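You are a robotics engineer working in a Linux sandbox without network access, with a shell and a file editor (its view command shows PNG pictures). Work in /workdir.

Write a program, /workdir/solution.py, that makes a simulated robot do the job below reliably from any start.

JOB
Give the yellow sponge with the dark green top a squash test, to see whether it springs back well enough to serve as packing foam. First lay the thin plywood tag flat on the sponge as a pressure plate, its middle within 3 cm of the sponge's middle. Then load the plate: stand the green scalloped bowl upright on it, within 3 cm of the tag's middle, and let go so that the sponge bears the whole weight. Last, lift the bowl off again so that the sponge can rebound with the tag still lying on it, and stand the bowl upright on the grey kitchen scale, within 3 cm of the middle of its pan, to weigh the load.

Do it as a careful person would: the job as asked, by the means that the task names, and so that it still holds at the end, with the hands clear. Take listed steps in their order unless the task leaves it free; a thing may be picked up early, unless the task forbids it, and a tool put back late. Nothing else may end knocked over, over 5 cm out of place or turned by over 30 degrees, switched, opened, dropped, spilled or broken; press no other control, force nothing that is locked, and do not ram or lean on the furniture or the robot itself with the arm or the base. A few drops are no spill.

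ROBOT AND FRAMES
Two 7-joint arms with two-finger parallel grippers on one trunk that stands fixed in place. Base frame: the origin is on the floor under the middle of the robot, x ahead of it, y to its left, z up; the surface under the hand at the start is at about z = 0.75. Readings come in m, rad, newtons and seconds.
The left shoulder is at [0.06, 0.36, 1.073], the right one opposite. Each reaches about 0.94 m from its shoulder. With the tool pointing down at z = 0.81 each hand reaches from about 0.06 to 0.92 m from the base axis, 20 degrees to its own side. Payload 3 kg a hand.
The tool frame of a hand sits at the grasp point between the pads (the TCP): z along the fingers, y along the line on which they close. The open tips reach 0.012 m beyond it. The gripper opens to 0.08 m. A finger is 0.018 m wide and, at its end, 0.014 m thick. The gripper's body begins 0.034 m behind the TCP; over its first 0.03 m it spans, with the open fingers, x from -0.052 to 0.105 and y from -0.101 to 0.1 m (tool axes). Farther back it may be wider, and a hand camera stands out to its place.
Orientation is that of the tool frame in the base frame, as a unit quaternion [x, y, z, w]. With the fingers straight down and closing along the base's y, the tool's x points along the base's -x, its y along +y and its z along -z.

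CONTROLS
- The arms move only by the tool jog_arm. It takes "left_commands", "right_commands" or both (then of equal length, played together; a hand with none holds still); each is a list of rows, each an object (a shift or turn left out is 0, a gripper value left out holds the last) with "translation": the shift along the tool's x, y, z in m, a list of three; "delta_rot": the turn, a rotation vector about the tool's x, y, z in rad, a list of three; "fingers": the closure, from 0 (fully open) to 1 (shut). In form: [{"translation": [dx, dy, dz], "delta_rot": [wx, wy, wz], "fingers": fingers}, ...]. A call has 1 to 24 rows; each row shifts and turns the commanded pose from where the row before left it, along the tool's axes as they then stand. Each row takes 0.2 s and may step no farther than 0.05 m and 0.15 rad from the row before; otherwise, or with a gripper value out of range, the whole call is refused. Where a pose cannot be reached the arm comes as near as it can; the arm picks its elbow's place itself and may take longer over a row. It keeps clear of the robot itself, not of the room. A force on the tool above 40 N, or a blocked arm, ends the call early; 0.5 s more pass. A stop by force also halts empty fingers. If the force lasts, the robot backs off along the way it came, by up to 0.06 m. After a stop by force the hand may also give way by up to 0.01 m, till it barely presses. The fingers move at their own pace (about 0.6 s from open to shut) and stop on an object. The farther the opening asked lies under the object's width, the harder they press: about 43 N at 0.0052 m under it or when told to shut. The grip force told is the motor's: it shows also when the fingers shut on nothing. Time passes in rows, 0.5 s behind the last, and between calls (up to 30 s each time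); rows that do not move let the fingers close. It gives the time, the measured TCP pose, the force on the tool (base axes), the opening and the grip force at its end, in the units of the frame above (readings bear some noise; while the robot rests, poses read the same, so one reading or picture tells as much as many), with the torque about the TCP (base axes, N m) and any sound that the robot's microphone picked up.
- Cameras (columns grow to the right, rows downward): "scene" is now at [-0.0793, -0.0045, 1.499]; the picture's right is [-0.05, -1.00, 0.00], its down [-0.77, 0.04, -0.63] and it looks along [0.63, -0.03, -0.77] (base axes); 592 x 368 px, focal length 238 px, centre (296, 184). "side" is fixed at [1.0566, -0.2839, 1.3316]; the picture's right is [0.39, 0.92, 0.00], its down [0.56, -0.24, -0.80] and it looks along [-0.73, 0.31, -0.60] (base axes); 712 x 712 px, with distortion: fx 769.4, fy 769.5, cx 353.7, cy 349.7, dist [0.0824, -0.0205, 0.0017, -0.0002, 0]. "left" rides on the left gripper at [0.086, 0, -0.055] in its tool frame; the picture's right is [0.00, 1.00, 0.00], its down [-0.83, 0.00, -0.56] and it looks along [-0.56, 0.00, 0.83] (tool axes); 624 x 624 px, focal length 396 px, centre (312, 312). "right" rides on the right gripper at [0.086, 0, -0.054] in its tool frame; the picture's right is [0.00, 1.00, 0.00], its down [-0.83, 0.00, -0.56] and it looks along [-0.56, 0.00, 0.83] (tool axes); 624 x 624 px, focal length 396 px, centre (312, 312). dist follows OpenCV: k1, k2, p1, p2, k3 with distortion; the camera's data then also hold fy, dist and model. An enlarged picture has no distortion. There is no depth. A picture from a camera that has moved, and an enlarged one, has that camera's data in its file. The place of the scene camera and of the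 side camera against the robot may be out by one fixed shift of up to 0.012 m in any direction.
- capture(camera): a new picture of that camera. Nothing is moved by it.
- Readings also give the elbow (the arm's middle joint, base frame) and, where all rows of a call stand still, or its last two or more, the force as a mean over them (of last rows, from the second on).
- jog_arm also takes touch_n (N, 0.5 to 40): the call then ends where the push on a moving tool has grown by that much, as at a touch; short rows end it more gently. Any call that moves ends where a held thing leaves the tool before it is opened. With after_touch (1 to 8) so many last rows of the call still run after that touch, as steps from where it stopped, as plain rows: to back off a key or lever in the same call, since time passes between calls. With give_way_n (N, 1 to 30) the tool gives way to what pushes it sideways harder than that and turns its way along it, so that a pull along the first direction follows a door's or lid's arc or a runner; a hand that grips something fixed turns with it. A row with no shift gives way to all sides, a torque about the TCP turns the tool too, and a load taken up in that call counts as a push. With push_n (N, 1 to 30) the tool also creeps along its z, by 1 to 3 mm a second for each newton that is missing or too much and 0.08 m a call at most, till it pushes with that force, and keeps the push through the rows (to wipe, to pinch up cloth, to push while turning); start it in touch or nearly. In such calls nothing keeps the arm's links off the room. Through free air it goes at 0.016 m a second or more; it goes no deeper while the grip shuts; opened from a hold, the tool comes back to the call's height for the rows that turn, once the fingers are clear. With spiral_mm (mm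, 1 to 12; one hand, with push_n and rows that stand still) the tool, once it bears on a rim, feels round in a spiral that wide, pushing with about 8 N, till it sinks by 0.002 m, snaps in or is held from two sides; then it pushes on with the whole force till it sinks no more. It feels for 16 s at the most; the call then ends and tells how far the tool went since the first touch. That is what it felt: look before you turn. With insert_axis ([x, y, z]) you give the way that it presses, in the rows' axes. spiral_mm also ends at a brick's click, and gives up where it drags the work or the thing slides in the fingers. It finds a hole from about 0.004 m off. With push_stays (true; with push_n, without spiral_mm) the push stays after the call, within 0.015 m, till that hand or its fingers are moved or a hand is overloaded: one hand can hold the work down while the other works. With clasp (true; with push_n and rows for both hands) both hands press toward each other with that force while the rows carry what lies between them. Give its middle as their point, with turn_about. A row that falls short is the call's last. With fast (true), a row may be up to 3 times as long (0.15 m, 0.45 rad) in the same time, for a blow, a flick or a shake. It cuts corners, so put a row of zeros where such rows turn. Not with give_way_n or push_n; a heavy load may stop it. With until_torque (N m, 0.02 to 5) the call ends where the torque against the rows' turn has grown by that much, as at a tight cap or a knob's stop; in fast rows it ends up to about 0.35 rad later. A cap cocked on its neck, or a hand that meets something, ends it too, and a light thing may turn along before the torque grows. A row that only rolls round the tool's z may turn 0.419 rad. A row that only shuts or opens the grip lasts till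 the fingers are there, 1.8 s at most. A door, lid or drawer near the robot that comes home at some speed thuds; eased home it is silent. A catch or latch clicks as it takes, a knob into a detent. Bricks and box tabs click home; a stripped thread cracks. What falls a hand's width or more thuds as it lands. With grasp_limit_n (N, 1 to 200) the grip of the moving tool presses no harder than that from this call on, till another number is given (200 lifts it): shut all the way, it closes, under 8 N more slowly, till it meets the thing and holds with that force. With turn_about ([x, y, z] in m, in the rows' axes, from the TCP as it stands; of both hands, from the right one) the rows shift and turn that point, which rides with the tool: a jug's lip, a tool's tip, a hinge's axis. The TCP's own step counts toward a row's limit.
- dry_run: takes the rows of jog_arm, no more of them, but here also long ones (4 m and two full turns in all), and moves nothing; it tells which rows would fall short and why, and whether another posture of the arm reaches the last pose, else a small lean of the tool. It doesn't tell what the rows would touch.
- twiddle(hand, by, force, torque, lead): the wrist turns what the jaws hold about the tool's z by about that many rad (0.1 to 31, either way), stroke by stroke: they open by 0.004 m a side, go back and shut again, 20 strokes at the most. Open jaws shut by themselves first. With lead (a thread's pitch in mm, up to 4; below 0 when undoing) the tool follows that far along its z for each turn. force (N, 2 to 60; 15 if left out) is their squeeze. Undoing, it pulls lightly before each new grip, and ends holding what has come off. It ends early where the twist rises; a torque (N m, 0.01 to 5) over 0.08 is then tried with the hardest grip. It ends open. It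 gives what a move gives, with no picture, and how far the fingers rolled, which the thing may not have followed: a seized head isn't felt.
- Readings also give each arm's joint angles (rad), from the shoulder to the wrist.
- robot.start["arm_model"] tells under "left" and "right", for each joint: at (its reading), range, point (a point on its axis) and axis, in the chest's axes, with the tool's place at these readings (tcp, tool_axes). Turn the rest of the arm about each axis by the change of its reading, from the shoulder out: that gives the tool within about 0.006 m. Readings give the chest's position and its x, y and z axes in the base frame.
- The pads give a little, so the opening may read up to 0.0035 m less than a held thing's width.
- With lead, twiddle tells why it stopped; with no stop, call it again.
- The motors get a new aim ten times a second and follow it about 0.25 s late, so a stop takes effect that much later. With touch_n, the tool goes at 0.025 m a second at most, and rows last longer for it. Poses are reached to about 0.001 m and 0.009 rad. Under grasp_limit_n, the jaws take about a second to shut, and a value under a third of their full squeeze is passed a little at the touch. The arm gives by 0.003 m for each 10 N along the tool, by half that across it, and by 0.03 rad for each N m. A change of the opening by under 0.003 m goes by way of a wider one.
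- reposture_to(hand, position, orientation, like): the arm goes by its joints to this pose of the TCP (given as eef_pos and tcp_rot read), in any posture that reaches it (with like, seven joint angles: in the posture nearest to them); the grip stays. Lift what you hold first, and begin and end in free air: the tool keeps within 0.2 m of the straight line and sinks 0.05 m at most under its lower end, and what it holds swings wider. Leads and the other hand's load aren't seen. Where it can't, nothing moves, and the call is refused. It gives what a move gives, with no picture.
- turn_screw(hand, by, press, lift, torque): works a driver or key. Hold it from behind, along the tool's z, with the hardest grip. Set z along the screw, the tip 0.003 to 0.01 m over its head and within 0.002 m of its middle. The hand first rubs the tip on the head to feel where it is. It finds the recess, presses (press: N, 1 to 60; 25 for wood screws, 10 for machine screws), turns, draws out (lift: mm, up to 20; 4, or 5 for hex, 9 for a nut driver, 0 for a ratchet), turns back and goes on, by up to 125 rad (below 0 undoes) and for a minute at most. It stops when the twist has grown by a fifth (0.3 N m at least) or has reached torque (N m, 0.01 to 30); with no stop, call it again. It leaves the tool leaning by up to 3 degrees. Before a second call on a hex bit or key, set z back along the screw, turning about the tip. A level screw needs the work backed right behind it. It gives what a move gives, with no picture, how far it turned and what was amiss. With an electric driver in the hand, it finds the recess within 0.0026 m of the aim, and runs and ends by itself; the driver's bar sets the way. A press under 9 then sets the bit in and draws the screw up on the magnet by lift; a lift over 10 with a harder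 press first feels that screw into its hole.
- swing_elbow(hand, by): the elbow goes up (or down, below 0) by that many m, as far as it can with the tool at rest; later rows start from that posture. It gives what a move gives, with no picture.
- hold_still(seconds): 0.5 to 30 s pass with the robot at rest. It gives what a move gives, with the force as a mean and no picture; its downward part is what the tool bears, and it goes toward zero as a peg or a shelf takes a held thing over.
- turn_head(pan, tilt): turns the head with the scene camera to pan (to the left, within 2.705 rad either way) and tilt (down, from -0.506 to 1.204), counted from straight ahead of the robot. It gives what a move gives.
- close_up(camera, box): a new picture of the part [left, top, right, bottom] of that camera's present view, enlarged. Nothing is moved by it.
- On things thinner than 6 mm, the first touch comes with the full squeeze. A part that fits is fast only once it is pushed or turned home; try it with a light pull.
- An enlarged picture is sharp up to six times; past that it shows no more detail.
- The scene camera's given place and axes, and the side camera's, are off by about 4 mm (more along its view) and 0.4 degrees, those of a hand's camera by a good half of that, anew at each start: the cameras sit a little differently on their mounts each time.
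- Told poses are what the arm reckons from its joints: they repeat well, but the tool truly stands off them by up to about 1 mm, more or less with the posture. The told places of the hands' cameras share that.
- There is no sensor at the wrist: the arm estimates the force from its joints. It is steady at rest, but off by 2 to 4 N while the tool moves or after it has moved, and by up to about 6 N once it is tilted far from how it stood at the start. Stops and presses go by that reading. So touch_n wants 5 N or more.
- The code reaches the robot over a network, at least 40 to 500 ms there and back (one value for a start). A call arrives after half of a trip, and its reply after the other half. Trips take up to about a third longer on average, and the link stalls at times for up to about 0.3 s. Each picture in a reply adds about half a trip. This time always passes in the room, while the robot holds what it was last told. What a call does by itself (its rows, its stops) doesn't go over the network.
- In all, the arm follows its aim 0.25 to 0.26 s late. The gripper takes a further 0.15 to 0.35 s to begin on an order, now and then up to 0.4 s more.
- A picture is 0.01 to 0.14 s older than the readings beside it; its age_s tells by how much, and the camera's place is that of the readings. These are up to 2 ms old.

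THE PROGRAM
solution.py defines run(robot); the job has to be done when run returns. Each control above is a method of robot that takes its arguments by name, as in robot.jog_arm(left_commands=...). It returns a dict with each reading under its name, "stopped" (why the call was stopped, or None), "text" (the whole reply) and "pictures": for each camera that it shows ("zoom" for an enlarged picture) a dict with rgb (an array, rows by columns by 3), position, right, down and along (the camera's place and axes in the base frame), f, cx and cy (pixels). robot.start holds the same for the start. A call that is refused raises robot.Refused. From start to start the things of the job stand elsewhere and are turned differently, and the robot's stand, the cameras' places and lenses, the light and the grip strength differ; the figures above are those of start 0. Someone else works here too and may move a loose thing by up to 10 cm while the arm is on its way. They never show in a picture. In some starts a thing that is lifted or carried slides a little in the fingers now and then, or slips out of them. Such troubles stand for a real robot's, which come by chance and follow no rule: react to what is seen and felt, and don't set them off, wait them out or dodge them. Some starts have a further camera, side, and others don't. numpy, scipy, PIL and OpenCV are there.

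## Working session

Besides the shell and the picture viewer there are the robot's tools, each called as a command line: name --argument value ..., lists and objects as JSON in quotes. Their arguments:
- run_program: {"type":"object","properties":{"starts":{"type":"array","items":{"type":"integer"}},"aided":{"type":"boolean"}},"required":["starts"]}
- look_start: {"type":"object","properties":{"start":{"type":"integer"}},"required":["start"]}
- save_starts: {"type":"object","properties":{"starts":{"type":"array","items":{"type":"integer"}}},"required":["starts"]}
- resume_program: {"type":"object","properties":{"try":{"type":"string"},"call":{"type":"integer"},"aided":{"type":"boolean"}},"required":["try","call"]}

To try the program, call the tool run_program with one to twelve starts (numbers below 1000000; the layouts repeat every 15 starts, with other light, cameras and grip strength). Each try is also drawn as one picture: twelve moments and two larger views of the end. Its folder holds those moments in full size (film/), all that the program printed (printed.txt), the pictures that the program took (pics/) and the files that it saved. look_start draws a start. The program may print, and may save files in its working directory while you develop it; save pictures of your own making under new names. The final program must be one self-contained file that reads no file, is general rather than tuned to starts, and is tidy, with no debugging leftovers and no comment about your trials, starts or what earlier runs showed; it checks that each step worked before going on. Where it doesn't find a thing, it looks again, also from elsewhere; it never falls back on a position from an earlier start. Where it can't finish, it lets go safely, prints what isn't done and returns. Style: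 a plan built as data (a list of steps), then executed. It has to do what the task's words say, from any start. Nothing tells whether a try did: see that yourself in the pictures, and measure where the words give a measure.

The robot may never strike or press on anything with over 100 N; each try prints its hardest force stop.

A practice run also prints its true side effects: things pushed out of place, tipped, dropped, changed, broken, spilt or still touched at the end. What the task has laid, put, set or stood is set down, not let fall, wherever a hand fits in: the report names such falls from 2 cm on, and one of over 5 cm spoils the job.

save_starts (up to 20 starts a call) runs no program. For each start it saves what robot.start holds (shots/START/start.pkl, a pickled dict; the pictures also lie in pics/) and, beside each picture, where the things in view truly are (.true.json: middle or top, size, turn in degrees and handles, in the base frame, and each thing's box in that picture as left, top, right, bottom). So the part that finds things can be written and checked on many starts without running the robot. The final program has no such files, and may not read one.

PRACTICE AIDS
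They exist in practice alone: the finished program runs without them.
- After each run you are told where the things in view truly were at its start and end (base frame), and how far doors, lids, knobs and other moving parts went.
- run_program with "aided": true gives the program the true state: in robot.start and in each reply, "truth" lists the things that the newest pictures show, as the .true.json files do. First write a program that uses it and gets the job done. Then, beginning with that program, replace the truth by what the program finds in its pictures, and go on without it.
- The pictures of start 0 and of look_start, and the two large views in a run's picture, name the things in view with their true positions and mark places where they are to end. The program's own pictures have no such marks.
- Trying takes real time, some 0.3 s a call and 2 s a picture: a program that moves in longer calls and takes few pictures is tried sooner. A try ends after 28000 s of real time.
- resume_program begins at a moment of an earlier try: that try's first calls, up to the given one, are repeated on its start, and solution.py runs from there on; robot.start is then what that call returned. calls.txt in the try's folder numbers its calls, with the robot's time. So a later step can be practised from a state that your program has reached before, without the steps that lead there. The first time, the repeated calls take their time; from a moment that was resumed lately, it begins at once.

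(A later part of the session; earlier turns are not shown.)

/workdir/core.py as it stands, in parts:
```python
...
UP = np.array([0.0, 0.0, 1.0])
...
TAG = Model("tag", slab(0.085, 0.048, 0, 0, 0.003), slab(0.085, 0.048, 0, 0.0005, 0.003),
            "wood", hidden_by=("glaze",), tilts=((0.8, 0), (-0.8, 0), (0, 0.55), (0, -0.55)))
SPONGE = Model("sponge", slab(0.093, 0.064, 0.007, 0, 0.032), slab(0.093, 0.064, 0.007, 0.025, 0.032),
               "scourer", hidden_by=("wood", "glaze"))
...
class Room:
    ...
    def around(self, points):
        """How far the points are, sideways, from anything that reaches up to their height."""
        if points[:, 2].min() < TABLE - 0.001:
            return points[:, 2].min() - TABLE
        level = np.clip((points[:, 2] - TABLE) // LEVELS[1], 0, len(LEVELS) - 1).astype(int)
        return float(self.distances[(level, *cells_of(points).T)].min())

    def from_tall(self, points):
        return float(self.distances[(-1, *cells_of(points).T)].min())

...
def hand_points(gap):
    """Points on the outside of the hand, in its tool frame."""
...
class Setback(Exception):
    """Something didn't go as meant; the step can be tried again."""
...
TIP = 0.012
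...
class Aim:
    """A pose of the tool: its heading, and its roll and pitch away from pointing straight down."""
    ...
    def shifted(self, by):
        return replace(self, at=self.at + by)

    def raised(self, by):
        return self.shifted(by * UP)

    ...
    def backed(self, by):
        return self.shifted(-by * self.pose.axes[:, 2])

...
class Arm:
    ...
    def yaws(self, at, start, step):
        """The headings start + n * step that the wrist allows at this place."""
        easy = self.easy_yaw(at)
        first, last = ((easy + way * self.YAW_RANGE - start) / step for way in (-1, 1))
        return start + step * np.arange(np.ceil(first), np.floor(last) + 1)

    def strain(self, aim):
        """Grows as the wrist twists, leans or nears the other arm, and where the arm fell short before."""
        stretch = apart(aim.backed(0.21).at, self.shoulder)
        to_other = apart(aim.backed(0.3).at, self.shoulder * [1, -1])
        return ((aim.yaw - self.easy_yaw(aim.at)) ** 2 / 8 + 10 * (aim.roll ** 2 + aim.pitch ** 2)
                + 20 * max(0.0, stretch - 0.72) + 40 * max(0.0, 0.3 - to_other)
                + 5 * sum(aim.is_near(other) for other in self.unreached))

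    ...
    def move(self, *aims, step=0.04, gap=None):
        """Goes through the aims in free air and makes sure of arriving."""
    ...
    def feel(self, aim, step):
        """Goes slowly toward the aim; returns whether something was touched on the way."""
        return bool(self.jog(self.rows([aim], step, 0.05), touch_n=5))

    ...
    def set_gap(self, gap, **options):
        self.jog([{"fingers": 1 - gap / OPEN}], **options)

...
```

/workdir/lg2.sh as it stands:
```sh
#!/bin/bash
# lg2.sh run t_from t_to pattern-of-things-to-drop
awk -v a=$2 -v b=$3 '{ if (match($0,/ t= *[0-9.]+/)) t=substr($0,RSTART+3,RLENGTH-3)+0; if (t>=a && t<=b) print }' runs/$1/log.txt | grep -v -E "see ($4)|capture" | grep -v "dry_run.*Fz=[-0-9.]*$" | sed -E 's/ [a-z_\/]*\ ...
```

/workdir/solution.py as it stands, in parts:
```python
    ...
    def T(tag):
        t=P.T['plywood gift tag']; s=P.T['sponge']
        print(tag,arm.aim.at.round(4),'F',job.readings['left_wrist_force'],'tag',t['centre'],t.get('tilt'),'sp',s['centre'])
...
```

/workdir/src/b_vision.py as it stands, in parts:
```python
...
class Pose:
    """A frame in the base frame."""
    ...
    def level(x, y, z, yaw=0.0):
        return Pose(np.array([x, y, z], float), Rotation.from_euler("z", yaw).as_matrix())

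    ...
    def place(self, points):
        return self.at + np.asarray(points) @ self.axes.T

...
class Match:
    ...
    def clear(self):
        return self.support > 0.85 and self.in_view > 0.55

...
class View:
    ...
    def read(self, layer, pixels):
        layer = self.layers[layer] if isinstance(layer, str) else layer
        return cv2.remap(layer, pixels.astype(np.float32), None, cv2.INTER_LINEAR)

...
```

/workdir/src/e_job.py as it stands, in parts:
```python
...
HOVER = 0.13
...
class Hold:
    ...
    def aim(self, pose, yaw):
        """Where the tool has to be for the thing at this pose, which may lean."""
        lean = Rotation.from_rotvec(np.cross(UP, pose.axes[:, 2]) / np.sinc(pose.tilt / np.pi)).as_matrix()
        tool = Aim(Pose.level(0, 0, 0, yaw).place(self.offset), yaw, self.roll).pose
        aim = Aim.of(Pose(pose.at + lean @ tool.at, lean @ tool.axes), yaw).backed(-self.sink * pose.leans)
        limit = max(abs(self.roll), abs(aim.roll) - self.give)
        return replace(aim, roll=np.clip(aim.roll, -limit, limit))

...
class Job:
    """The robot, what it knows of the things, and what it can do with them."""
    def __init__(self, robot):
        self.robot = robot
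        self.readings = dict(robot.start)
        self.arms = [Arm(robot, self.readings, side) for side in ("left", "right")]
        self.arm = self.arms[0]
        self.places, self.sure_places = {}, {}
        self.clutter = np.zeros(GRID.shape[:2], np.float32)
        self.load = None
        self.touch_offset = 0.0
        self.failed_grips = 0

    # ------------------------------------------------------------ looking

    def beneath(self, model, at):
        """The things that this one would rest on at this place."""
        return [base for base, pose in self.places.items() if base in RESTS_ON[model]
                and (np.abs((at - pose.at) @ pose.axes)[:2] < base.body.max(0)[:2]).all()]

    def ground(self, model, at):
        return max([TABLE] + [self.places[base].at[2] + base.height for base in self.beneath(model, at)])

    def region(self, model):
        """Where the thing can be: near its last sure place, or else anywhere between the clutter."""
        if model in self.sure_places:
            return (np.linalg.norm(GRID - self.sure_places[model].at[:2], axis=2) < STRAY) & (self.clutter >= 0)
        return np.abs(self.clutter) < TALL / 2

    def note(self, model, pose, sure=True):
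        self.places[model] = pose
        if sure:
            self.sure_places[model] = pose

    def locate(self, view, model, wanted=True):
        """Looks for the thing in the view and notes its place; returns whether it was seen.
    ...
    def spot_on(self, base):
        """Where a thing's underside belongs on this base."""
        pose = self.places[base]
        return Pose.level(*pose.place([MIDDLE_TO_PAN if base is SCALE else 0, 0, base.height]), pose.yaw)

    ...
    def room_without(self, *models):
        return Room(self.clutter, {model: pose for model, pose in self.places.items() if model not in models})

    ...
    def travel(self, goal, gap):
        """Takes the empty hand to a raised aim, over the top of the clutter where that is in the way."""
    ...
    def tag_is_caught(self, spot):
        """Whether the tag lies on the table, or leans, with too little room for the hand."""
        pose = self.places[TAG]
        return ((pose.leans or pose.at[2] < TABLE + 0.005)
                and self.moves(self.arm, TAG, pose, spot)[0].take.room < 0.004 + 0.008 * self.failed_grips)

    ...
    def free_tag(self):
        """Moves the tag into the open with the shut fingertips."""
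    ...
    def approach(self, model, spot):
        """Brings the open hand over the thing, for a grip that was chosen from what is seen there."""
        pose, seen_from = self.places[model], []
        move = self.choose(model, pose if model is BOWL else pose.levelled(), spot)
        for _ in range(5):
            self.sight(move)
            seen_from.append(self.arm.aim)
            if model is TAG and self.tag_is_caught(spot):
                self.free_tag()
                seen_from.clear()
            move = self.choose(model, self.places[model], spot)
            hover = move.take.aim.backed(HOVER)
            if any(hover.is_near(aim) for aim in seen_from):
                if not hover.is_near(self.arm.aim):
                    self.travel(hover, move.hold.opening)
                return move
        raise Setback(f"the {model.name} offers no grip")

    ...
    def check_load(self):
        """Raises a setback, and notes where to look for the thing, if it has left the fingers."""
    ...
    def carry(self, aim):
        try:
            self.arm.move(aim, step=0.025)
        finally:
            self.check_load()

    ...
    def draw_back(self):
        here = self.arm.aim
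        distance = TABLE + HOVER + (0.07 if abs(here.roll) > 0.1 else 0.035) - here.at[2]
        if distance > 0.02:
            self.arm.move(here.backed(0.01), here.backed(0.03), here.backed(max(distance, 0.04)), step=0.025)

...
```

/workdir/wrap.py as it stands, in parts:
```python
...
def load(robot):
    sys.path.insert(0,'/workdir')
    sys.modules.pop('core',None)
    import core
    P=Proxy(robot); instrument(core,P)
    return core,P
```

```bash
cd /workdir; python - <<'E'
p='src/e_job.py'; s=open(p).read()
s=s.replace('''        self.failed_grips = 0
        self.draw_back()

    # ------------------------------------------------------------ taking and putting
''','''        self.failed_grips = 0
        self.draw_back()

    def tag_is_snagged(self):
        """Whether the tag leans on top of the sponge, as it does when the sponge's edge holds its low end."""
        return self.places[TAG].leans and SPONGE in self.beneath(TAG, self.places[TAG].at)

    def unsnag_tag(self):
        """Presses the tag flat with the shut fingertips and draws its low end off the sponge's edge."""
        pose, room, shut = self.places[TAG], self.room_without(TAG, SPONGE), hand_points(0.0)
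        flat = Pose.level(*pose.at[:2], self.ground(TAG, pose.at), pose.yaw)
        uphill = -pose.axes[:, 2] * [1, 1, 0] / np.sin(pose.tilt)
        at = flat.at + 0.005 * uphill + (TAG.height + TIP + self.touch_offset - 0.001) * UP
        start = max((Aim(at, yaw) for yaw in self.arm.yaws(at, pose.yaw, np.pi / 6)),
                    key=lambda aim: min(room.around(aim.pose.place(shut)), 0.03) - 0.008 * self.arm.strain(aim))
        self.travel(start.raised(HOVER), 0.0)
        self.arm.move(start.raised(0.035))
        self.arm.feel(start, 0.003)
        self.arm.move(self.arm.aim.shifted(0.026 * uphill), step=0.003)
        self.note(TAG, replace(flat, at=flat.at + 0.026 * uphill))
        self.draw_back()

    # ------------------------------------------------------------ taking and putting
''')
s=s.replace('''            if model is TAG and self.tag_is_caught(spot):
                self.free_tag()
                seen_from.clear()
''','''            if model is TAG and self.tag_is_snagged():
                self.unsnag_tag()
                seen_from.clear()
            elif model is TAG and self.tag_is_caught(spot):
                self.free_tag()
                seen_from.clear()
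''')
open(p,'w').write(s)
E
./build.sh; cp dev_solution.py solution.py; cat spill_solution.py; cat tips.json
```

```text
import sys; sys.path.insert(0,'/workdir')
import wrap, numpy as np, json, builtins
from dataclasses import replace
def run(robot):
    C,P=wrap.load(robot)
    cfg=json.load(open('/workdir/tips.json'))
    rng=np.random.default_rng([cfg['salt'],int(robot.start['pictures']['scene']['rgb'].sum())])
    left={C.TAG:cfg['load'],C.SCALE:cfg['weigh']}
    bo=C.Job.bring_over
    def bring(job,base):
        if job.load.model is C.BOWL and left[base]:
            left[base]-=1
            hold=job.load.hold; room=job.room_without(C.BOWL)
            a=job.places[C.BOWL].at; b=job.spot_on(base).at
            for _ in range(200):
                at=a+(b-a)*rng.uniform(.1,1.)+np.r_[rng.normal(0,.015,2),0]
                yaw=rng.choice(job.arm.yaws(at,0,.1)); spot=C.Pose.level(*at[:2],C.TABLE)
                z=max(room.top_under(spot.place(C.BOWL.body))+0.022,C.TABLE+.04)
                aim=hold.aim(C.Pose.level(*at[:2],z),yaw)
                tip=replace(aim.raised(0.02),roll=aim.roll-np.sign(aim.roll)*rng.uniform(.3,.7),pitch=rng.uniform(-.2,.2))
                hand=C.hand_points(.04)
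                if room.from_tall(tip.pose.place(hand))>.03 and room.around(tip.pose.place(hand))>.01 and room.squeeze(job.arm.aim,aim)<.001 and job.arm.reaches(aim,tip): break
            job.carry_to(aim); job.carry(tip)
            job.arm.set_gap(0.04); job.arm.move(job.arm.aim.backed(0.03)); job.arm.move(aim.raised(.06)); job.arm.set_gap(0); P.capture(camera=job.arm.side)
            t=P.T['green scalloped bowl']; builtins.print('DROP ->',t['centre'],t.get('tilt'))
            job.check_load()
        return bo(job,base)
    C.Job.bring_over=bring
    C.run(P)
{"salt":2,"load":1,"weigh":2}
```

resume_program --try "028_start10493" --call 128 --aided true

```text
start 10493: the program ran to its end; ended at 338 s after 95 calls; force stops 0; side effects: none; picture: runs/032_start10493/film.png
truly, at the start (base frame, m): plywood gift tag middle [0.502, -0.053, 0.751], turned 90.0 degrees; sponge middle [0.298, -0.229, 0.766]; green scalloped bowl middle [0.574, 0.123, 0.775], turned -121.0 degrees; kitchen scale pan top [0.568, -0.2, 0.768], turned -90.0 degrees; measuring jug middle [0.6, -0.44, 0.822], turned -70.0 degrees; glue remover spray trigger middle [0.293, -0.38, 0.93], turned to -0.0 degrees (shut 0.0, open 20.0); rose pearl strand middle [0.764, 0.196, 0.759]; kitchen scale tare button middle [0.464, -0.255, 0.769], slid to -0.0 (shut 0.0, open 0.002); glue remover spray middle [0.32, -0.365, 0.862], turned 30.0 degrees; heart print bead middle [0.762, 0.024, 0.756], turned 60.0 degrees; pink bead strand middle [0.523, 0.282, 0.759]; kitchen scale middle [0.55, -0.2, 0.759], turned -90.0 degrees; heart print bead middle [0.769, 0.021, 0.756], turned 100.0 degrees; amber bead strand middle [0.784, 0.262, 0.76]; toggles drawer middle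 [0.339, -0.499, 0.884], slid to 0.0 (shut 0.0, open 0.11); heart print bead middle [0.765, 0.013, 0.756], turned 150.0 degrees
truly, at the end (base frame, m): plywood gift tag middle [0.298, -0.214, 0.784], turned 90.0 degrees; sponge middle [0.296, -0.211, 0.766]; green scalloped bowl middle [0.568, -0.194, 0.793], turned 146.0 degrees; kitchen scale pan top [0.568, -0.2, 0.768], turned -90.0 degrees; glue remover spray trigger middle [0.293, -0.38, 0.93], turned to -0.0 degrees (shut 0.0, open 20.0); toggles drawer middle [0.339, -0.499, 0.884], slid to 0.0 (shut 0.0, open 0.11); steel hoops drawer middle [0.339, -0.606, 0.884], slid to 0.0 (shut 0.0, open 0.11); wood beads drawer middle [0.339, -0.499, 0.828], slid to 0.0 (shut 0.0, open 0.11); glue remover spray middle [0.32, -0.365, 0.862], turned 30.0 degrees; measuring jug middle [0.6, -0.44, 0.822], turned -70.0 degrees; jewellery box lid middle [0.355, 0.36, 0.806], turned to -0.0 degrees (shut 0.0, open 100.0); brass wire drawer middle [0.339, -0.606, 0.828], slid to 0.0 (shut 0.0, open 0.11); blue bead strand middle [0.531, 0.427, 0.76]; repairs drawer middle [0.339, -0.499, 0.772], slid to 0.0 (shut 0.0, open 0.11); walnut jewellery box middle [0.355, 0.36, 0.775], turned 90.0 degrees; findings chest middle [0.335, -0.66, 0.837], turned 90.0 degrees
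truly, parts that move: glue remover spray trigger turns from 0 (shut) to 20 (open) degrees: -0 at the start, -0 to -0 on the way, -0 at the end; kitchen scale tare button slides from 0 (shut) to 2 (open) mm: -0 at the start, -0 to -0 on the way, -0 at the end; toggles drawer slides from 0 (shut) to 110 (open) mm: 0 at the start, 0 to 0 on the way, 0 at the end; wood beads drawer slides from 0 (shut) to 110 (open) mm: 0 at the start, 0 to 0 on the way, 0 at the end; steel hoops drawer slides from 0 (shut) to 110 (open) mm: 0 at the start, 0 to 0 on the way, 0 at the end; repairs drawer slides from 0 (shut) to 110 (open) mm: 0 at the start, 0 to 0 on the way, 0 at the end; brass wire drawer slides from 0 (shut) to 110 (open) mm: 0 at the start, 0 to 0 on the way, 0 at the end; jewellery box lid turns from 0 (shut) to 100 (open) degrees: -0 at the start, -0 to -0 on the way, -0 at the end
t=297 bowl slipped out of the fingers
```

```bash
cd /workdir; ./lg2.sh 032_start10493 190 275 'scale|bowl' 'bowl' | head -60
```

```text
 1 park/move l[.46, .4396, 1.1286] yaw=-0   | tag [.3, -.24, .791] 97.0 23 |onge [.299, -.232, .766] 
 2 turn_he search/overview l[.46, .4396, 1.1286] yaw=-0   | tag [.3, -.24, .791] 97.0 23 |onge [.299, -.232, .766] 
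 4 close_u search/overview l[.46, .4396, 1.1286] yaw=-0   | tag [.3, -.24, .791] 97.0 23 |onge [.299, -.232, .766] 
 see sponge True [.2947, -.2371, .75] yaw -2 tilt 0 err 6.6
 see tag True [.3002, -.2484, .782] yaw 97 tilt 0 err 8.4
## done: find the four things
 choose (-.024, 0, .0126) .072 take -83 put -92 room .040 putroom .048
 6 travel/move l[.2984, -.2242, .9247] yaw=-83   | tag [.3, -.24, .791] 97.0 23 |onge [.299, -.232, .766] 
 see sponge True [.2996, -.2317, .75] yaw -2 tilt 0 err .7
 see tag True [.301, -.2412, .7863] yaw 97 tilt 24 err 1.6
 8 travel/move l[.3009, -.2353, .9259] yaw=-83   | tag [.3, -.24, .791] 97.0 23 |onge [.299, -.232, .766] 
 9 unsnag_tag/move l[.3014, -.2371, .8314] yaw=-83   | tag [.3, -.24, .791] 97.0 23 |onge [.299, -.232, .766] 
 10 unsnag_tag/feel l[.3018, -.2365, .7971] yaw=-82   | tag [.299, -.24, .783] 96.0 1 |onge [.299, -.232, .766] 
 11 unsnag_tag/move l[.3033, -.2111, .7968] yaw=-82   | tag [.301, -.214, .783] 96.0 0 |onge [.3, -.215, .766] 
 12 draw_back/move l[.3033, -.21, .9137] yaw=-82   | tag [.301, -.217, .792] 97.0 20 |onge [.3, -.216, .766] 
 choose (-.012, 0, .0126) .072 take -83 put -92 room .061 putroom .036
 14 travel/move l[.3011, -.2036, .9247] yaw=-83   | tag [.301, -.217, .792] 97.0 20 |onge [.3, -.216, .766] 
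 see sponge True [.3005, -.2159, .75] yaw 1 tilt 0 err .5
 see tag True [.3012, -.2149, .7877] yaw 97 tilt 27 err 2.1
 16 travel/move l[.3013, -.2098, .9269] yaw=-114   | tag [.301, -.217, .792] 97.0 20 |onge [.3, -.216, .766] 
 17 unsnag_tag/move l[.3005, -.2103, .8307] yaw=-114   | tag [.301, -.217, .792] 97.0 20 |onge [.3, -.216, .766] 
 18 unsnag_tag/feel l[.3001, -.2103, .797] yaw=-113   | tag [.3, -.216, .783] 97.0 0 |onge [.3, -.216, .766] 
 19 unsnag_tag/move l[.2983, -.1843, .7967] yaw=-113   | tag [.298, -.19, .782] 98.0 6 |onge [.298, -.208, .767] 
 20 draw_back/move l[.2996, -.1842, .9144] yaw=-113   | tag [.298, -.191, .784] 98.0 0 |onge [.298, -.209, .766] 
 choose (-.012, 0, .0126) .072 take -83 put -92 room .086 putroom .036
 22 travel/move l[.2979, -.1765, .9246] yaw=-83   | tag [.298, -.191, .784] 98.0 0 |onge [.298, -.209, .766] 
 see sponge True [.2987, -.2095, .75] yaw -5 tilt 0 err .9
 see tag True [.2989, -.1918, .782] yaw 98 tilt 0 err 1.2
 choose (-.012, 0, .0126) .072 take -82 put -92 room .082 putroom .036
 25 take/move l[.2981, -.18, .8453] yaw=-82   | tag [.298, -.191, .784] 98.0 0 |onge [.298, -.209, .766] 
 see sponge True [.2992, -.2093, .75] yaw -5 tilt 0 err 1.2
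 see tag True [.2993, -.1915, .782] yaw 98 tilt 0 err 1.4
 27 reach_down/move l[.2973, -.18, .8123] yaw=-82   | tag [.298, -.191, .784] 98.0 0 |onge [.298, -.209, .766] 
 28 reach_down/feel l[.2973, -.1795, .7987] yaw=-82   | tag [.298, -.191, .784] 98.0 0 |onge [.298, -.209, .766] 
 29 reach_down/move l[.2974, -.1793, .7961] yaw=-82   | tag [.298, -.191, .784] 98.0 0 |onge [.298, -.209, .766] 
 30 take/set_gap l[.2979, -.1796, .796] yaw=-82   | tag [.3, -.191, .784] 98.0 0 |onge [.3, -.209, .766] 
 31 carry/move l[.2973, -.1795, .8171] yaw=-82   | tag [.299, -.191, .805] 98.0 0 |onge [.3, -.209, .766] 
 32 carry/move l[.3003, -.197, .8499] yaw=-92   | tag [.3, -.209, .838] 88.0 1 |onge [.3, -.209, .766] 
 see sponge True [.3008, -.2104, .75] yaw -6 tilt 0 err 1.6
 34 carry/move l[.3009, -.1985, .8056] yaw=-92   | tag [.3, -.211, .793] 88.0 0 |onge [.3, -.209, .766] 
 35 put/feel l[.3015, -.1986, .7963] yaw=-92   | tag [.301, -.211, .784] 88.0 0 |onge [.3, -.209, .766] 
 36 let_go/set_gap l[.3015, -.1986, .7963] yaw=-92   | tag [.301, -.211, .784] 88.0 0 |onge [.3, -.209, .766] 
 37 draw_back/move l[.302, -.1986, .9147] yaw=-92   | tag [.301, -.211, .784] 88.0 0 |onge [.3, -.209, .766] 
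 see sponge True [.3007, -.2095, .75] yaw -6 tilt 0 err .9
 see tag True [.302, -.2109, .782] yaw -92 tilt 0 err 1.0
## done: lay the tag on the sponge
 choose (0, -.043, .043) .036 take -135 put -150 room .035 putroom .055
 40 travel/move l[.5178, -.1581, .9389] yaw=-135   | tag [.301, -.211, .784] 88.0 0 |onge [.3, -.209, .766] 
 see tag True [.2983, -.2121, .782] yaw -92 tilt 0 err 3.0
 choose (0, -.043, .043) .036 take -135 put -150 room .030 putroom .055
 43 take/move l[.5329, -.1641, .861] yaw=-135   | tag [.301, -.211, .784] 88.0 0 |onge [.3, -.209, .766] 
 45 reach_astride/move l[.5371, -.1669, .8376] yaw=-135   | tag [.301, -.211, .784] 88.0 0 |onge [.3, -.209, .766] 
 46 reach_astride/feel l[.5405, -.1716, .8114] yaw=-135   | tag [.301, -.211, .784] 88.0 0 |onge [.3, -.209, .766] 
 47 take/set_gap l[.5405, -.1716, .8114] yaw=-135   | tag [.301, -.211, .784] 88.0 0 |onge [.3, -.209, .766] 
 48 carry/move l[.5405, -.1716, .8491] yaw=-135   | tag [.301, -.211, .784] 88.0 0 |onge [.3, -.209, .766] 
 49 carry/move l[.2769, -.1739, .8672] yaw=-150   | tag [.301, -.211, .784] 88.0 0 |onge [.3, -.209, .766] 
 see sponge True [.3005, -.2124, .75] yaw 173 tilt 0 err 3.4
 see tag True [.3019, -.2125, .782] yaw 88 tilt 0 err 1.8
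 51 carry/move l[.2804, -.1764, .8526] yaw=-150   | tag [.301, -.211, .784] 88.0 0 |onge [.3, -.209, .766] 
 52 lower_bowl/feel l[.2805, -.1744, .8359] yaw=-150   | tag [.301, -.211, .784] 88.0 0 |onge [.3, -.209, .766] 
```

```bash
cd /workdir; python - <<'E'
p='src/e_job.py'; s=open(p).read()
s=s.replace("TIP + self.touch_offset - 0.001) * UP","TIP + self.touch_offset - 0.002) * UP")
s=s.replace('''        self.failed_grips = 0

    # ------------------------------------------------------------ looking''','''        self.failed_grips = 0
        self.drags_left = 3

    # ------------------------------------------------------------ looking''')
s=s.replace('''draws its low end off the sponge's edge."""
''','''draws its low end off the sponge's edge.

        The sponge may come along a little, so the number of such drags is limited.
        """
        if not self.drags_left:
            raise Setback("the tag stays snagged on the sponge")
        self.drags_left -= 1
''')
open(p,'w').write(s)
E
./build.sh; cat > fall_solution.py <<'E'
import sys; sys.path.insert(0,'/workdir')
import wrap, numpy as np, json, builtins
from dataclasses import replace
def run(robot):
    C,P=wrap.load(robot)
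    cfg=json.load(open('/workdir/falls.json'))
    rng=np.random.default_rng([cfg['salt'],int(robot.start['pictures']['scene']['rgb'].sum())])
    left=[cfg['n']]
    bo=C.Job.bring_over
    def bring(job,base):
        if job.load.model is C.BOWL and left[0] and base is C.TAG:
            left[0]-=1
            bo(job,base)
            hold=job.load.hold; room=job.room_without(C.BOWL); here=job.arm.aim
            for _ in range(200):
                aim=hold.aim(job.spot_on(base),here.yaw).raised(rng.uniform(.025,.04)).shifted(np.r_[rng.normal(0,.008,2),0])
                tip=replace(aim.raised(0.005),roll=aim.roll-np.sign(aim.roll)*rng.uniform(0,.35),pitch=rng.uniform(-.1,.1))
                hand=C.hand_points(.04)
                if room.from_tall(tip.pose.place(hand))>.02: break
            job.carry(tip)
            job.arm.set_gap(0.04); job.arm.move(job.arm.aim.backed(0.03)); job.arm.move(aim.raised(.06)); job.arm.set_gap(0); P.capture(camera=job.arm.side)
            t=P.T['green scalloped bowl']; g=P.T['plywood gift tag']; builtins.print('DROP ->',t['centre'],t.get('tilt'),'tag',g['centre'],g.get('tilt'))
            job.check_load()
        return bo(job,base)
    C.Job.bring_over=bring
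    un=C.Job.unsnag_tag
    def uns(job): builtins.print('unsnag'); return un(job)
    C.Job.unsnag_tag=uns
    C.run(P)
E
echo '{"salt":1,"n":3}' > falls.json; cp fall_solution.py solution.py
```

```text
(no output)
```

run_program --starts '[0,2,5,8,11,13]' --aided true

```text
start 0: the program ran to its end; ended at 308 s after 219 calls; force stops 0; side effects: sponge tipped; picture: runs/033_start0/film.png
truly, at the start (base frame, m): plywood gift tag middle [0.337, 0.135, 0.751], turned 90.0 degrees; sponge middle [0.413, -0.09, 0.766]; green scalloped bowl middle [0.571, 0.037, 0.775], turned 13.0 degrees; kitchen scale pan top [0.618, -0.15, 0.768], turned -90.0 degrees; glue remover spray trigger middle [0.344, -0.33, 0.93], turned to -0.0 degrees (shut 0.0, open 20.0); glue remover spray middle [0.37, -0.315, 0.862], turned 30.0 degrees; toggles drawer middle [0.389, -0.449, 0.884], slid to 0.0 (shut 0.0, open 0.11); pink bead strand middle [0.573, 0.332, 0.759]; beaded wire bangle middle [0.43, 0.24, 0.753], turned 90.0 degrees; kitchen scale tare button middle [0.514, -0.205, 0.769], slid to -0.0 (shut 0.0, open 0.002); measuring jug middle [0.65, -0.39, 0.822], turned -70.0 degrees; ash gem box middle [0.661, 0.41, 0.769], turned 91.0 degrees; kitchen scale middle [0.6, -0.15, 0.759], turned -90.0 degrees; gold heart bead middle [0.755, 0.012, 0.756], turned -100.0 degrees; heart print bead middle [0.812, 0.074, 0.756], turned 60.0 degrees; heart print bead middle [0.807, 0.064, 0.756], turned 120.0 degrees
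truly, at the end (base frame, m): plywood gift tag middle [0.47, -0.12, 0.753], turned -108.0 degrees; sponge middle [0.442, -0.11, 0.784]; green scalloped bowl middle [0.62, -0.149, 0.793], turned 35.0 degrees; kitchen scale pan top [0.618, -0.15, 0.768], turned -90.0 degrees; toggles drawer middle [0.389, -0.449, 0.884], slid to 0.0 (shut 0.0, open 0.11); glue remover spray trigger middle [0.344, -0.33, 0.93], turned to -0.0 degrees (shut 0.0, open 20.0); steel hoops drawer middle [0.389, -0.556, 0.884], slid to 0.0 (shut 0.0, open 0.11); jewellery box lid middle [0.405, 0.41, 0.806], turned to -0.0 degrees (shut 0.0, open 100.0); glue remover spray middle [0.37, -0.315, 0.862], turned 30.0 degrees; star charms drawer middle [0.389, -0.664, 0.884], slid to 0.0 (shut 0.0, open 0.11); findings chest middle [0.385, -0.61, 0.837], turned 90.0 degrees; repairs drawer middle [0.389, -0.449, 0.772], slid to 0.0 (shut 0.0, open 0.11); measuring jug middle [0.65, -0.39, 0.822], turned -70.0 degrees; walnut jewellery box middle [0.405, 0.41, 0.775], turned 90.0 degrees; blue bead strand middle [0.581, 0.477, 0.76]; pink bead strand middle [0.573, 0.332, 0.759]
truly, parts that move: glue remover spray trigger turns from 0 (shut) to 20 (open) degrees: -0 at the start, -0 to -0 on the way, -0 at the end; toggles drawer slides from 0 (shut) to 110 (open) mm: 0 at the start, 0 to 0 on the way, 0 at the end; kitchen scale tare button slides from 0 (shut) to 2 (open) mm: -0 at the start, -0 to -0 on the way, -0 at the end; jewellery box lid turns from 0 (shut) to 100 (open) degrees: -0 at the start, -0 to -0 on the way, -0 at the end; repairs drawer slides from 0 (shut) to 110 (open) mm: 0 at the start, 0 to 0 on the way, 0 at the end; wood beads drawer slides from 0 (shut) to 110 (open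) mm: 0 at the start, 0 to 0 on the way, 0 at the end; tags drawer slides from 0 (shut) to 110 (open) mm: 0 at the start, 0 to 0 on the way, 0 at the end; brass wire drawer slides from 0 (shut) to 110 (open) mm: 0 at the start, 0 to 0 on the way, 0 at the end
t=26 tag slipped out of the fingers
t=30 push
DROP -> [0.422, -0.094, 0.81] 1 tag [0.416, -0.087, 0.784] 1
t=100 bowl slipped out of the fingers
DROP -> [0.411, -0.1, 0.81] 0 tag [0.416, -0.089, 0.783] 1
t=118 bowl slipped out of the fingers
DROP -> [0.377, -0.052, 0.781] 42 tag [0.441, -0.104, 0.79] 55
t=136 bowl slipped out of the fingers
t=215 setback: can't see the sponge, the tag
t=244 setback: can't see the sponge, the tag
t=272 setback: can't see the sponge, the tag
t=302 setback: can't see the sponge, the tag
t=308 not done: see that the tag still lies on the sponge

start 2: the program ran to its end; ended at 202 s after 180 calls; force stops 0; side effects: ply tag doesn't lie flat; picture: runs/033_start2/film.png
truly, at the start (base frame, m): plywood gift tag middle [0.525, 0.049, 0.751], turned 90.0 degrees; sponge middle [0.376, 0.085, 0.766]; green scalloped bowl middle [0.623, 0.219, 0.775], turned 18.0 degrees; kitchen scale pan top [0.618, -0.1, 0.768], turned -90.0 degrees; measuring jug middle [0.65, -0.34, 0.822], turned -70.0 degrees; kitchen scale tare button middle [0.514, -0.155, 0.769], slid to -0.0 (shut 0.0, open 0.002); glue remover spray trigger middle [0.344, -0.28, 0.93], turned to -0.0 degrees (shut 0.0, open 20.0); kitchen scale middle [0.6, -0.1, 0.759], turned -90.0 degrees; glue remover spray middle [0.37, -0.265, 0.862], turned 30.0 degrees; beaded wire bangle middle [0.43, 0.29, 0.753], turned 90.0 degrees; jewellery box lid middle [0.405, 0.46, 0.806], turned to -0.0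 degrees (shut 0.0, open 100.0); pink bead strand middle [0.573, 0.382, 0.759]; green bead strand middle [0.746, -0.132, 0.758]; green bead strand middle [0.757, -0.149, 0.756]; walnut jewellery box middle [0.405, 0.46, 0.775], turned 90.0 degrees; peach bead strand middle [0.756, -0.052, 0.759]
truly, at the end (base frame, m): plywood gift tag middle [0.403, 0.076, 0.775], turned 63.0 degrees; sponge middle [0.371, 0.092, 0.766]; green scalloped bowl middle [0.402, -0.09, 0.775], turned 7.0 degrees; kitchen scale pan top [0.618, -0.1, 0.768], turned -90.0 degrees; toggles drawer middle [0.389, -0.399, 0.884], slid to 0.0 (shut 0.0, open 0.11); steel hoops drawer middle [0.389, -0.506, 0.884], slid to 0.0 (shut 0.0, open 0.11); glue remover spray trigger middle [0.344, -0.28, 0.93], turned to -0.0 degrees (shut 0.0, open 20.0); star charms drawer middle [0.389, -0.614, 0.884], slid to 0.0 (shut 0.0, open 0.11); findings chest middle [0.385, -0.56, 0.837], turned 90.0 degrees; jewellery box lid middle [0.405, 0.46, 0.806], turned to -0.0 degrees (shut 0.0, open 100.0); glue remover spray middle [0.37, -0.265, 0.862], turned 30.0 degrees; repairs drawer middle [0.389, -0.399, 0.772], slid to 0.0 (shut 0.0, open 0.11); walnut jewellery box middle [0.405, 0.46, 0.775], turned 90.0 degrees; measuring jug middle [0.65, -0.34, 0.822], turned -70.0 degrees; pink bead strand middle [0.573, 0.382, 0.759]; blue bead strand middle [0.581, 0.527, 0.76]
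truly, parts that move: kitchen scale tare button slides from 0 (shut) to 2 (open) mm: -0 at the start, -0 to -0 on the way, -0 at the end; glue remover spray trigger turns from 0 (shut) to 20 (open) degrees: -0 at the start, -0 to -0 on the way, -0 at the end; jewellery box lid turns from 0 (shut) to 100 (open) degrees: -0 at the start, -0 to -0 on the way, -0 at the end; repairs drawer slides from 0 (shut) to 110 (open) mm: 0 at the start, 0 to 0 on the way, 0 at the end; toggles drawer slides from 0 (shut) to 110 (open) mm: 0 at the start, 0 to 0 on the way, 0 at the end; steel hoops drawer slides from 0 (shut) to 110 (open) mm: 0 at the start, 0 to 0 on the way, 0 at the end; star charms drawer slides from 0 (shut) to 110 (open) mm: 0 at the start, 0 to 0 on the way, 0 at the end
DROP -> [0.39, 0.078, 0.809] 1 tag [0.384, 0.087, 0.783] 1
t=51 bowl slipped out of the fingers
DROP -> [0.359, 0.07, 0.806] 6 tag [0.406, 0.093, 0.784] 54
t=68 bowl slipped out of the fingers
t=108 tag wasn't where it had been
unsnag
t=125 push
t=151 push
t=170 push
t=170 setback: there is no room to move the tag
t=174 push
t=174 setback: there is no room to move the tag
t=175 push
t=175 setback: there is no room to move the tag
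t=177 push
t=177 setback: there is no room to move the tag
t=178 push
t=178 setback: there is no room to move the tag
t=180 push
t=180 setback: there is no room to move the tag
t=181 push
t=181 setback: there is no room to move the tag
t=182 push
t=182 setback: there is no room to move the tag
t=184 push
t=184 setback: there is no room to move the tag
t=185 push
t=185 setback: there is no room to move the tag
t=186 push
t=186 setback: there is no room to move the tag
t=188 push
t=188 setback: there is no room to move the tag
t=189 push
t=189 setback: there is no room to move the tag
t=190 push
t=190 setback: there is no room to move the tag
t=192 push
t=192 setback: there is no room to move the tag
t=193 push
t=193 setback: there is no room to move the tag
t=194 push
t=194 setback: there is no room to move the tag
t=196 push
t=196 setback: there is no room to move the tag
t=197 push
t=197 setback: there is no room to move the tag
t=202 not done: lay the tag on the sponge; stand the bowl on the t

start 5: the program ran to its end; ended at 394 s after 509 calls; force stops 0; side effects: ply tag doesn't lie flat; picture: runs/033_start5/film.png
truly, at the start (base frame, m): plywood gift tag middle [0.632, 0.14, 0.751], turned 90.0 degrees; sponge middle [0.46, 0.126, 0.766]; green scalloped bowl middle [0.624, 0.273, 0.775], turned -96.0 degrees; kitchen scale pan top [0.618, -0.1, 0.768], turned -90.0 degrees; kitchen scale middle [0.6, -0.1, 0.759], turned -90.0 degrees; kitchen scale tare button middle [0.514, -0.155, 0.769], slid to -0.0 (shut 0.0, open 0.002); pink bead strand middle [0.573, 0.382, 0.759]; measuring jug middle [0.65, -0.34, 0.822], turned -70.0 degrees; green bead strand middle [0.746, -0.133, 0.758]; beaded wire bangle middle [0.43, 0.29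, 0.753], turned 90.0 degrees; green bead strand middle [0.757, -0.149, 0.756]; peach bead strand middle [0.756, -0.052, 0.759]; jewellery box lid middle [0.405, 0.46, 0.806], turned to -0.0 degrees (shut 0.0, open 100.0); peach bead strand middle [0.758, -0.042, 0.757]; peach bead strand middle [0.763, -0.035, 0.757]; glue remover spray trigger middle [0.343, -0.28, 0.93], turned to -0.0 degrees (shut 0.0, open 20.0)
truly, at the end (base frame, m): plywood gift tag middle [0.477, 0.133, 0.792], turned 81.0 degrees; sponge middle [0.461, 0.127, 0.766]; green scalloped bowl middle [0.399, -0.045, 0.775], turned -96.0 degrees; kitchen scale pan top [0.618, -0.1, 0.768], turned -90.0 degrees; toggles drawer middle [0.389, -0.399, 0.884], slid to 0.0 (shut 0.0, open 0.11); steel hoops drawer middle [0.389, -0.506, 0.884], slid to 0.0 (shut 0.0, open 0.11); glue remover spray trigger middle [0.343, -0.28, 0.93], turned to -0.0 degrees (shut 0.0, open 20.0); star charms drawer middle [0.389, -0.614, 0.884], slid to 0.0 (shut 0.0, open 0.11); findings chest middle [0.385, -0.56, 0.837], turned 90.0 degrees; jewellery box lid middle [0.405, 0.46, 0.806], turned to -0.0 degrees (shut 0.0, open 100.0); glue remover spray middle [0.37, -0.265, 0.862], turned 30.0 degrees; repairs drawer middle [0.389, -0.399, 0.772], slid to 0.0 (shut 0.0, open 0.11); walnut jewellery box middle [0.405, 0.46, 0.775], turned 90.0 degrees; measuring jug middle [0.65, -0.34, 0.822], turned -70.0 degrees; pink bead strand middle [0.573, 0.382, 0.759]; blue bead strand middle [0.581, 0.527, 0.76]
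truly, parts that move: kitchen scale tare button slides from 0 (shut) to 2 (open) mm: -0 at the start, -0 to -0 on the way, -0 at the end; jewellery box lid turns from 0 (shut) to 100 (open) degrees: -0 at the start, -0 to -0 on the way, -0 at the end; glue remover spray trigger turns from 0 (shut) to 20 (open) degrees: -0 at the start, -0 to -0 on the way, -0 at the end; repairs drawer slides from 0 (shut) to 110 (open) mm: 0 at the start, 0 to 0 on the way, 0 at the end; toggles drawer slides from 0 (shut) to 110 (open) mm: 0 at the start, 0 to 0 on the way, 0 at the end; wood beads drawer slides from 0 (shut) to 110 (open) mm: 0 at the start, 0 to 0 on the way, 0 at the end; tweezer arm turns from 0 (shut) to 8 (open) degrees: -0 at the start, -0 to -0 on the way, -0 at the end; cleaner lid turns from 0 (shut) to 102 (open) degrees: -0 at the start, -0 to -0 on the way, -0 at the end
t=12 slide
DROP -> [0.407, 0.157, 0.781] 42 tag [0.473, 0.125, 0.784] 0
t=76 bowl slipped out of the fingers
DROP -> [0.525, 0.117, 0.78] 22 tag [0.461, 0.134, 0.784] 0
t=97 bowl slipped out of the fingers
DROP -> [0.403, 0.146, 0.784] 50 tag [0.477, 0.133, 0.792] 37
t=115 bowl slipped out of the fingers
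t=171 setback: can't see the tag
t=222 tag wasn't where it had been
t=230 setback: no arm reaches both the tag and its place
t=244 setback: no arm reaches both the tag and its place
t=254 push
t=254 setback: there is no room to move the tag
t=258 tag has moved
t=273 fingers didn't get hold of the tag
t=278 tag has moved
t=281 slide
t=288 hand fell short of its aim
t=296 setback: no arm reaches both the tag and its place
t=305 setback: no arm reaches both the tag and its place
t=312 setback: no arm reaches both the tag and its place
t=320 setback: no arm reaches both the tag and its place
t=330 setback: no arm reaches both the tag and its place
t=337 setback: no arm reaches both the tag and its place
t=342 setback: no arm reaches both the tag and its place
t=350 setback: no arm reaches both the tag and its place
t=360 setback: no arm reaches both the tag and its place
t=370 setback: no arm reaches both the tag and its place
t=380 setback: no arm reaches both the tag and its place
t=391 setback: no arm reaches both the tag and its place
t=394 not done: lay the tag on the sponge; stand the bowl on the t

start 8: the program ran to its end; ended at 290 s after 265 calls; force stops 0; side effects: none; picture: runs/033_start8/film.png
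truly, at the start (base frame, m): plywood gift tag middle [0.502, -0.053, 0.751], turned 90.0 degrees; sponge middle [0.298, -0.229, 0.766]; green scalloped bowl middle [0.574, 0.123, 0.775], turned -121.0 degrees; kitchen scale pan top [0.568, -0.2, 0.768], turned -90.0 degrees; measuring jug middle [0.6, -0.44, 0.822], turned -70.0 degrees; kitchen scale tare button middle [0.464, -0.255, 0.769], slid to -0.0 (shut 0.0, open 0.002); kitchen scale middle [0.55, -0.2, 0.759], turned -90.0 degrees; pink bead strand middle [0.523, 0.282, 0.759]; glue remover spray trigger middle [0.293, -0.38, 0.93], turned to -0.0 degrees (shut 0.0, open 20.0); green bead strand middle [0.696, -0.233, 0.758]; green bead strand middle [0.707, -0.249, 0.756]; beaded wire bangle middle [0.38, 0.19, 0.753], turned 90.0 degrees; glue remover spray middle [0.32, -0.365, 0.862], turned 30.0 degrees; toggles drawer middle [0.339, -0.499, 0.884], slid to 0.0 (shut 0.0, open 0.11); peach bead strand middle [0.706, -0.152, 0.759]; gold heart bead middle [0.705, -0.039, 0.756], turned -100.0 degrees
truly, at the end (base frame, m): plywood gift tag middle [0.291, -0.248, 0.784], turned 85.0 degrees; sponge middle [0.293, -0.247, 0.766]; green scalloped bowl middle [0.568, -0.199, 0.793], turned -73.0 degrees; kitchen scale pan top [0.568, -0.2, 0.768], turned -90.0 degrees; glue remover spray trigger middle [0.293, -0.38, 0.93], turned to -0.0 degrees (shut 0.0, open 20.0); toggles drawer middle [0.339, -0.499, 0.884], slid to 0.0 (shut 0.0, open 0.11); steel hoops drawer middle [0.339, -0.606, 0.884], slid to 0.0 (shut 0.0, open 0.11); wood beads drawer middle [0.339, -0.499, 0.828], slid to 0.0 (shut 0.0, open 0.11); glue remover spray middle [0.32, -0.365, 0.862], turned 30.0 degrees; measuring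 jug middle [0.6, -0.44, 0.822], turned -70.0 degrees; jewellery box lid middle [0.355, 0.36, 0.806], turned to -0.0 degrees (shut 0.0, open 100.0); brass wire drawer middle [0.339, -0.606, 0.828], slid to 0.0 (shut 0.0, open 0.11); blue bead strand middle [0.531, 0.427, 0.76]; repairs drawer middle [0.339, -0.499, 0.772], slid to 0.0 (shut 0.0, open 0.11); walnut jewellery box middle [0.355, 0.36, 0.775], turned 90.0 degrees; ink pad middle [0.475, 0.545, 0.758], turned 90.0 degrees
truly, parts that move: kitchen scale tare button slides from 0 (shut) to 2 (open) mm: -0 at the start, -0 to -0 on the way, -0 at the end; glue remover spray trigger turns from 0 (shut) to 20 (open) degrees: -0 at the start, -0 to -0 on the way, -0 at the end; toggles drawer slides from 0 (shut) to 110 (open) mm: 0 at the start, 0 to 0 on the way, 0 at the end; jewellery box lid turns from 0 (shut) to 100 (open) degrees: -0 at the start, -0 to -0 on the way, -0 at the end; cleaner lid turns from 0 (shut) to 102 (open) degrees: -0 at the start, -0 to -0 on the way, -0 at the end; wood beads drawer slides from 0 (shut) to 110 (open) mm: 0 at the start, 0 to 0 on the way, 0 at the end; repairs drawer slides from 0 (shut) to 110 (open) mm: 0 at the start, 0 to 0 on the way, 0 at the end; star charms drawer slides from 0 (shut) to 110 (open) mm: 0 at the start, 0 to 0 on the way, 0 at the end
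t=43 bowl slipped out of the fingers
t=54 bowl has moved
t=59 bowl has moved
DROP -> [0.283, -0.22, 0.809] 1 tag [0.296, -0.226, 0.783] 1
t=80 bowl slipped out of the fingers
DROP -> [0.292, -0.161, 0.775] 0 tag [0.289, -0.251, 0.784] 0
t=97 bowl slipped out of the fingers
t=177 bowl slipped out of the fingers
t=192 tag has left the middle of the sponge
t=196 bowl slipped out of the fingers
t=198 setback: stopped in row 3 (left hand): the held thing left t
t=258 bowl slipped out of the fingers

start 11: the program ran to its end; ended at 143 s after 116 calls; force stops 0; side effects: none; picture: runs/033_start11/film.png
truly, at the start (base frame, m): plywood gift tag middle [0.336, 0.13, 0.751], turned 90.0 degrees; sponge middle [0.381, -0.14, 0.766]; green scalloped bowl middle [0.573, 0.135, 0.775], turned -78.0 degrees; kitchen scale pan top [0.618, -0.15, 0.768], turned -90.0 degrees; measuring jug middle [0.65, -0.39, 0.822], turned -70.0 degrees; glue remover spray trigger middle [0.343, -0.33, 0.93], turned to -0.0 degrees (shut 0.0, open 20.0); glue remover spray middle [0.37, -0.315, 0.862], turned 30.0 degrees; kitchen scale tare button middle [0.514, -0.205, 0.769], slid to -0.0 (shut 0.0, open 0.002); toggles drawer middle [0.389, -0.449, 0.884], slid to 0.0 (shut 0.0, open 0.11); kitchen scale middle [0.6, -0.15, 0.759], turned -90.0 degrees; wood beads drawer middle [0.389, -0.449, 0.828], slid to 0.0 (shut 0.0, open 0.11); beaded wire bangle middle [0.43, 0.24, 0.753], turned 90.0 degrees; green bead strand middle [0.746, -0.183, 0.758]; green bead strand middle [0.757, -0.199, 0.756]; pink bead strand middle [0.573, 0.332, 0.759]; repairs drawer middle [0.389, -0.449, 0.772], slid to 0.0 (shut 0.0, open 0.11)
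truly, at the end (base frame, m): plywood gift tag middle [0.386, -0.138, 0.784], turned 17.0 degrees; sponge middle [0.382, -0.139, 0.766]; green scalloped bowl middle [0.619, -0.148, 0.793], turned -75.0 degrees; kitchen scale pan top [0.618, -0.15, 0.768], turned -90.0 degrees; glue remover spray trigger middle [0.343, -0.33, 0.93], turned to -0.0 degrees (shut 0.0, open 20.0); toggles drawer middle [0.389, -0.449, 0.884], slid to 0.0 (shut 0.0, open 0.11); steel hoops drawer middle [0.389, -0.556, 0.884], slid to 0.0 (shut 0.0, open 0.11); wood beads drawer middle [0.389, -0.449, 0.828], slid to 0.0 (shut 0.0, open 0.11); jewellery box lid middle [0.405, 0.41, 0.806], turned to -0.0 degrees (shut 0.0, open 100.0); glue remover spray middle [0.37, -0.315, 0.862], turned 30.0 degrees; star charms drawer middle [0.389, -0.664, 0.884], slid to 0.0 (shut 0.0, open 0.11); findings chest middle [0.385, -0.61, 0.837], turned 90.0 degrees; repairs drawer middle [0.389, -0.449, 0.772], slid to 0.0 (shut 0.0, open 0.11); measuring jug middle [0.65, -0.39, 0.822], turned -70.0 degrees; walnut jewellery box middle [0.405, 0.41, 0.775], turned 90.0 degrees; blue bead strand middle [0.581, 0.477, 0.76]
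truly, parts that move: glue remover spray trigger turns from 0 (shut) to 20 (open) degrees: -0 at the start, -0 to -0 on the way, -0 at the end; kitchen scale tare button slides from 0 (shut) to 2 (open) mm: -0 at the start, -0 to -0 on the way, -0 at the end; toggles drawer slides from 0 (shut) to 110 (open) mm: 0 at the start, 0 to 0 on the way, 0 at the end; wood beads drawer slides from 0 (shut) to 110 (open) mm: 0 at the start, 0 to 0 on the way, 0 at the end; repairs drawer slides from 0 (shut) to 110 (open) mm: 0 at the start, 0 to 0 on the way, 0 at the end; jewellery box lid turns from 0 (shut) to 100 (open) degrees: -0 at the start, -0 to -0 on the way, -0 at the end; brass wire drawer slides from 0 (shut) to 110 (open) mm: 0 at the start, 0 to 0 on the way, 0 at the end; tags drawer slides from 0 (shut) to 110 (open) mm: 0 at the start, 0 to 0 on the way, 0 at the end
t=47 bowl slipped out of the fingers
DROP -> [0.385, -0.137, 0.81] 0 tag [0.386, -0.136, 0.783] 0
t=68 bowl slipped out of the fingers
DROP -> [0.384, -0.131, 0.81] 1 tag [0.386, -0.135, 0.783] 1
t=86 bowl slipped out of the fingers

start 13: the program ran to its end; ended at 185 s after 128 calls; force stops 0; side effects: none; picture: runs/033_start13/film.png
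truly, at the start (base frame, m): plywood gift tag middle [0.486, 0.07, 0.751], turned 90.0 degrees; sponge middle [0.388, 0.009, 0.766]; green scalloped bowl middle [0.656, 0.207, 0.775], turned -139.0 degrees; kitchen scale pan top [0.668, -0.1, 0.768], turned -90.0 degrees; kitchen scale middle [0.65, -0.1, 0.759], turned -90.0 degrees; kitchen scale tare button middle [0.564, -0.155, 0.769], slid to -0.0 (shut 0.0, open 0.002); measuring jug middle [0.7, -0.34, 0.822], turned -70.0 degrees; green bead strand middle [0.796, -0.133, 0.758]; green bead strand middle [0.807, -0.149, 0.756]; peach bead strand middle [0.806, -0.052, 0.759]; beaded wire bangle middle [0.48, 0.29, 0.753], turned 90.0 degrees; peach bead strand middle [0.808, -0.042, 0.757]; peach bead strand middle [0.813, -0.035, 0.757]; glue remover spray middle [0.42, -0.265, 0.862], turned 30.0 degrees; peach bead strand middle [0.822, -0.031, 0.757]; jewellery box lid middle [0.455, 0.46, 0.806], turned to -0.0 degrees (shut 0.0, open 100.0)
truly, at the end (base frame, m): plywood gift tag middle [0.394, 0.012, 0.784], turned 123.0 degrees; sponge middle [0.388, 0.009, 0.766]; green scalloped bowl middle [0.667, -0.098, 0.793], turned -131.0 degrees; kitchen scale pan top [0.668, -0.1, 0.768], turned -90.0 degrees; toggles drawer middle [0.439, -0.399, 0.884], slid to 0.0 (shut 0.0, open 0.11); steel hoops drawer middle [0.439, -0.506, 0.884], slid to 0.0 (shut 0.0, open 0.11); glue remover spray trigger middle [0.393, -0.28, 0.93], turned to -0.0 degrees (shut 0.0, open 20.0); wood beads drawer middle [0.439, -0.399, 0.828], slid to 0.0 (shut 0.0, open 0.11); brass wire drawer middle [0.439, -0.506, 0.828], slid to 0.0 (shut 0.0, open 0.11); findings chest middle [0.435, -0.56, 0.837], turned 90.0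 degrees; jewellery box lid middle [0.455, 0.46, 0.806], turned to -0.0 degrees (shut 0.0, open 100.0); glue remover spray middle [0.42, -0.265, 0.862], turned 30.0 degrees; repairs drawer middle [0.439, -0.399, 0.772], slid to 0.0 (shut 0.0, open 0.11); tags drawer middle [0.439, -0.506, 0.772], slid to 0.0 (shut 0.0, open 0.11); walnut jewellery box middle [0.455, 0.46, 0.775], turned 90.0 degrees; measuring jug middle [0.7, -0.34, 0.822], turned -70.0 degrees
truly, parts that move: kitchen scale tare button slides from 0 (shut) to 2 (open) mm: -0 at the start, -0 to -0 on the way, -0 at the end; jewellery box lid turns from 0 (shut) to 100 (open) degrees: -0 at the start, -0 to -0 on the way, -0 at the end; glue remover spray trigger turns from 0 (shut) to 20 (open) degrees: -0 at the start, -0 to -0 on the way, -0 at the end; toggles drawer slides from 0 (shut) to 110 (open) mm: 0 at the start, 0 to 0 on the way, 0 at the end; steel hoops drawer slides from 0 (shut) to 110 (open) mm: 0 at the start, 0 to 0 on the way, 0 at the end; wood beads drawer slides from 0 (shut) to 110 (open) mm: 0 at the start, 0 to 0 on the way, 0 at the end; brass wire drawer slides from 0 (shut) to 110 (open) mm: 0 at the start, 0 to 0 on the way, 0 at the end; repairs drawer slides from 0 (shut) to 110 (open) mm: 0 at the start, 0 to 0 on the way, 0 at the end
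DROP -> [0.397, 0.014, 0.81] 1 tag [0.39, 0.011, 0.784] 1
t=64 bowl slipped out of the fingers
DROP -> [0.382, 0.01, 0.81] 0 tag [0.392, 0.012, 0.784] 0
t=87 bowl slipped out of the fingers
DROP -> [0.385, 0.01, 0.81] 0 tag [0.393, 0.012, 0.783] 0
t=110 bowl slipped out of the fingers
```

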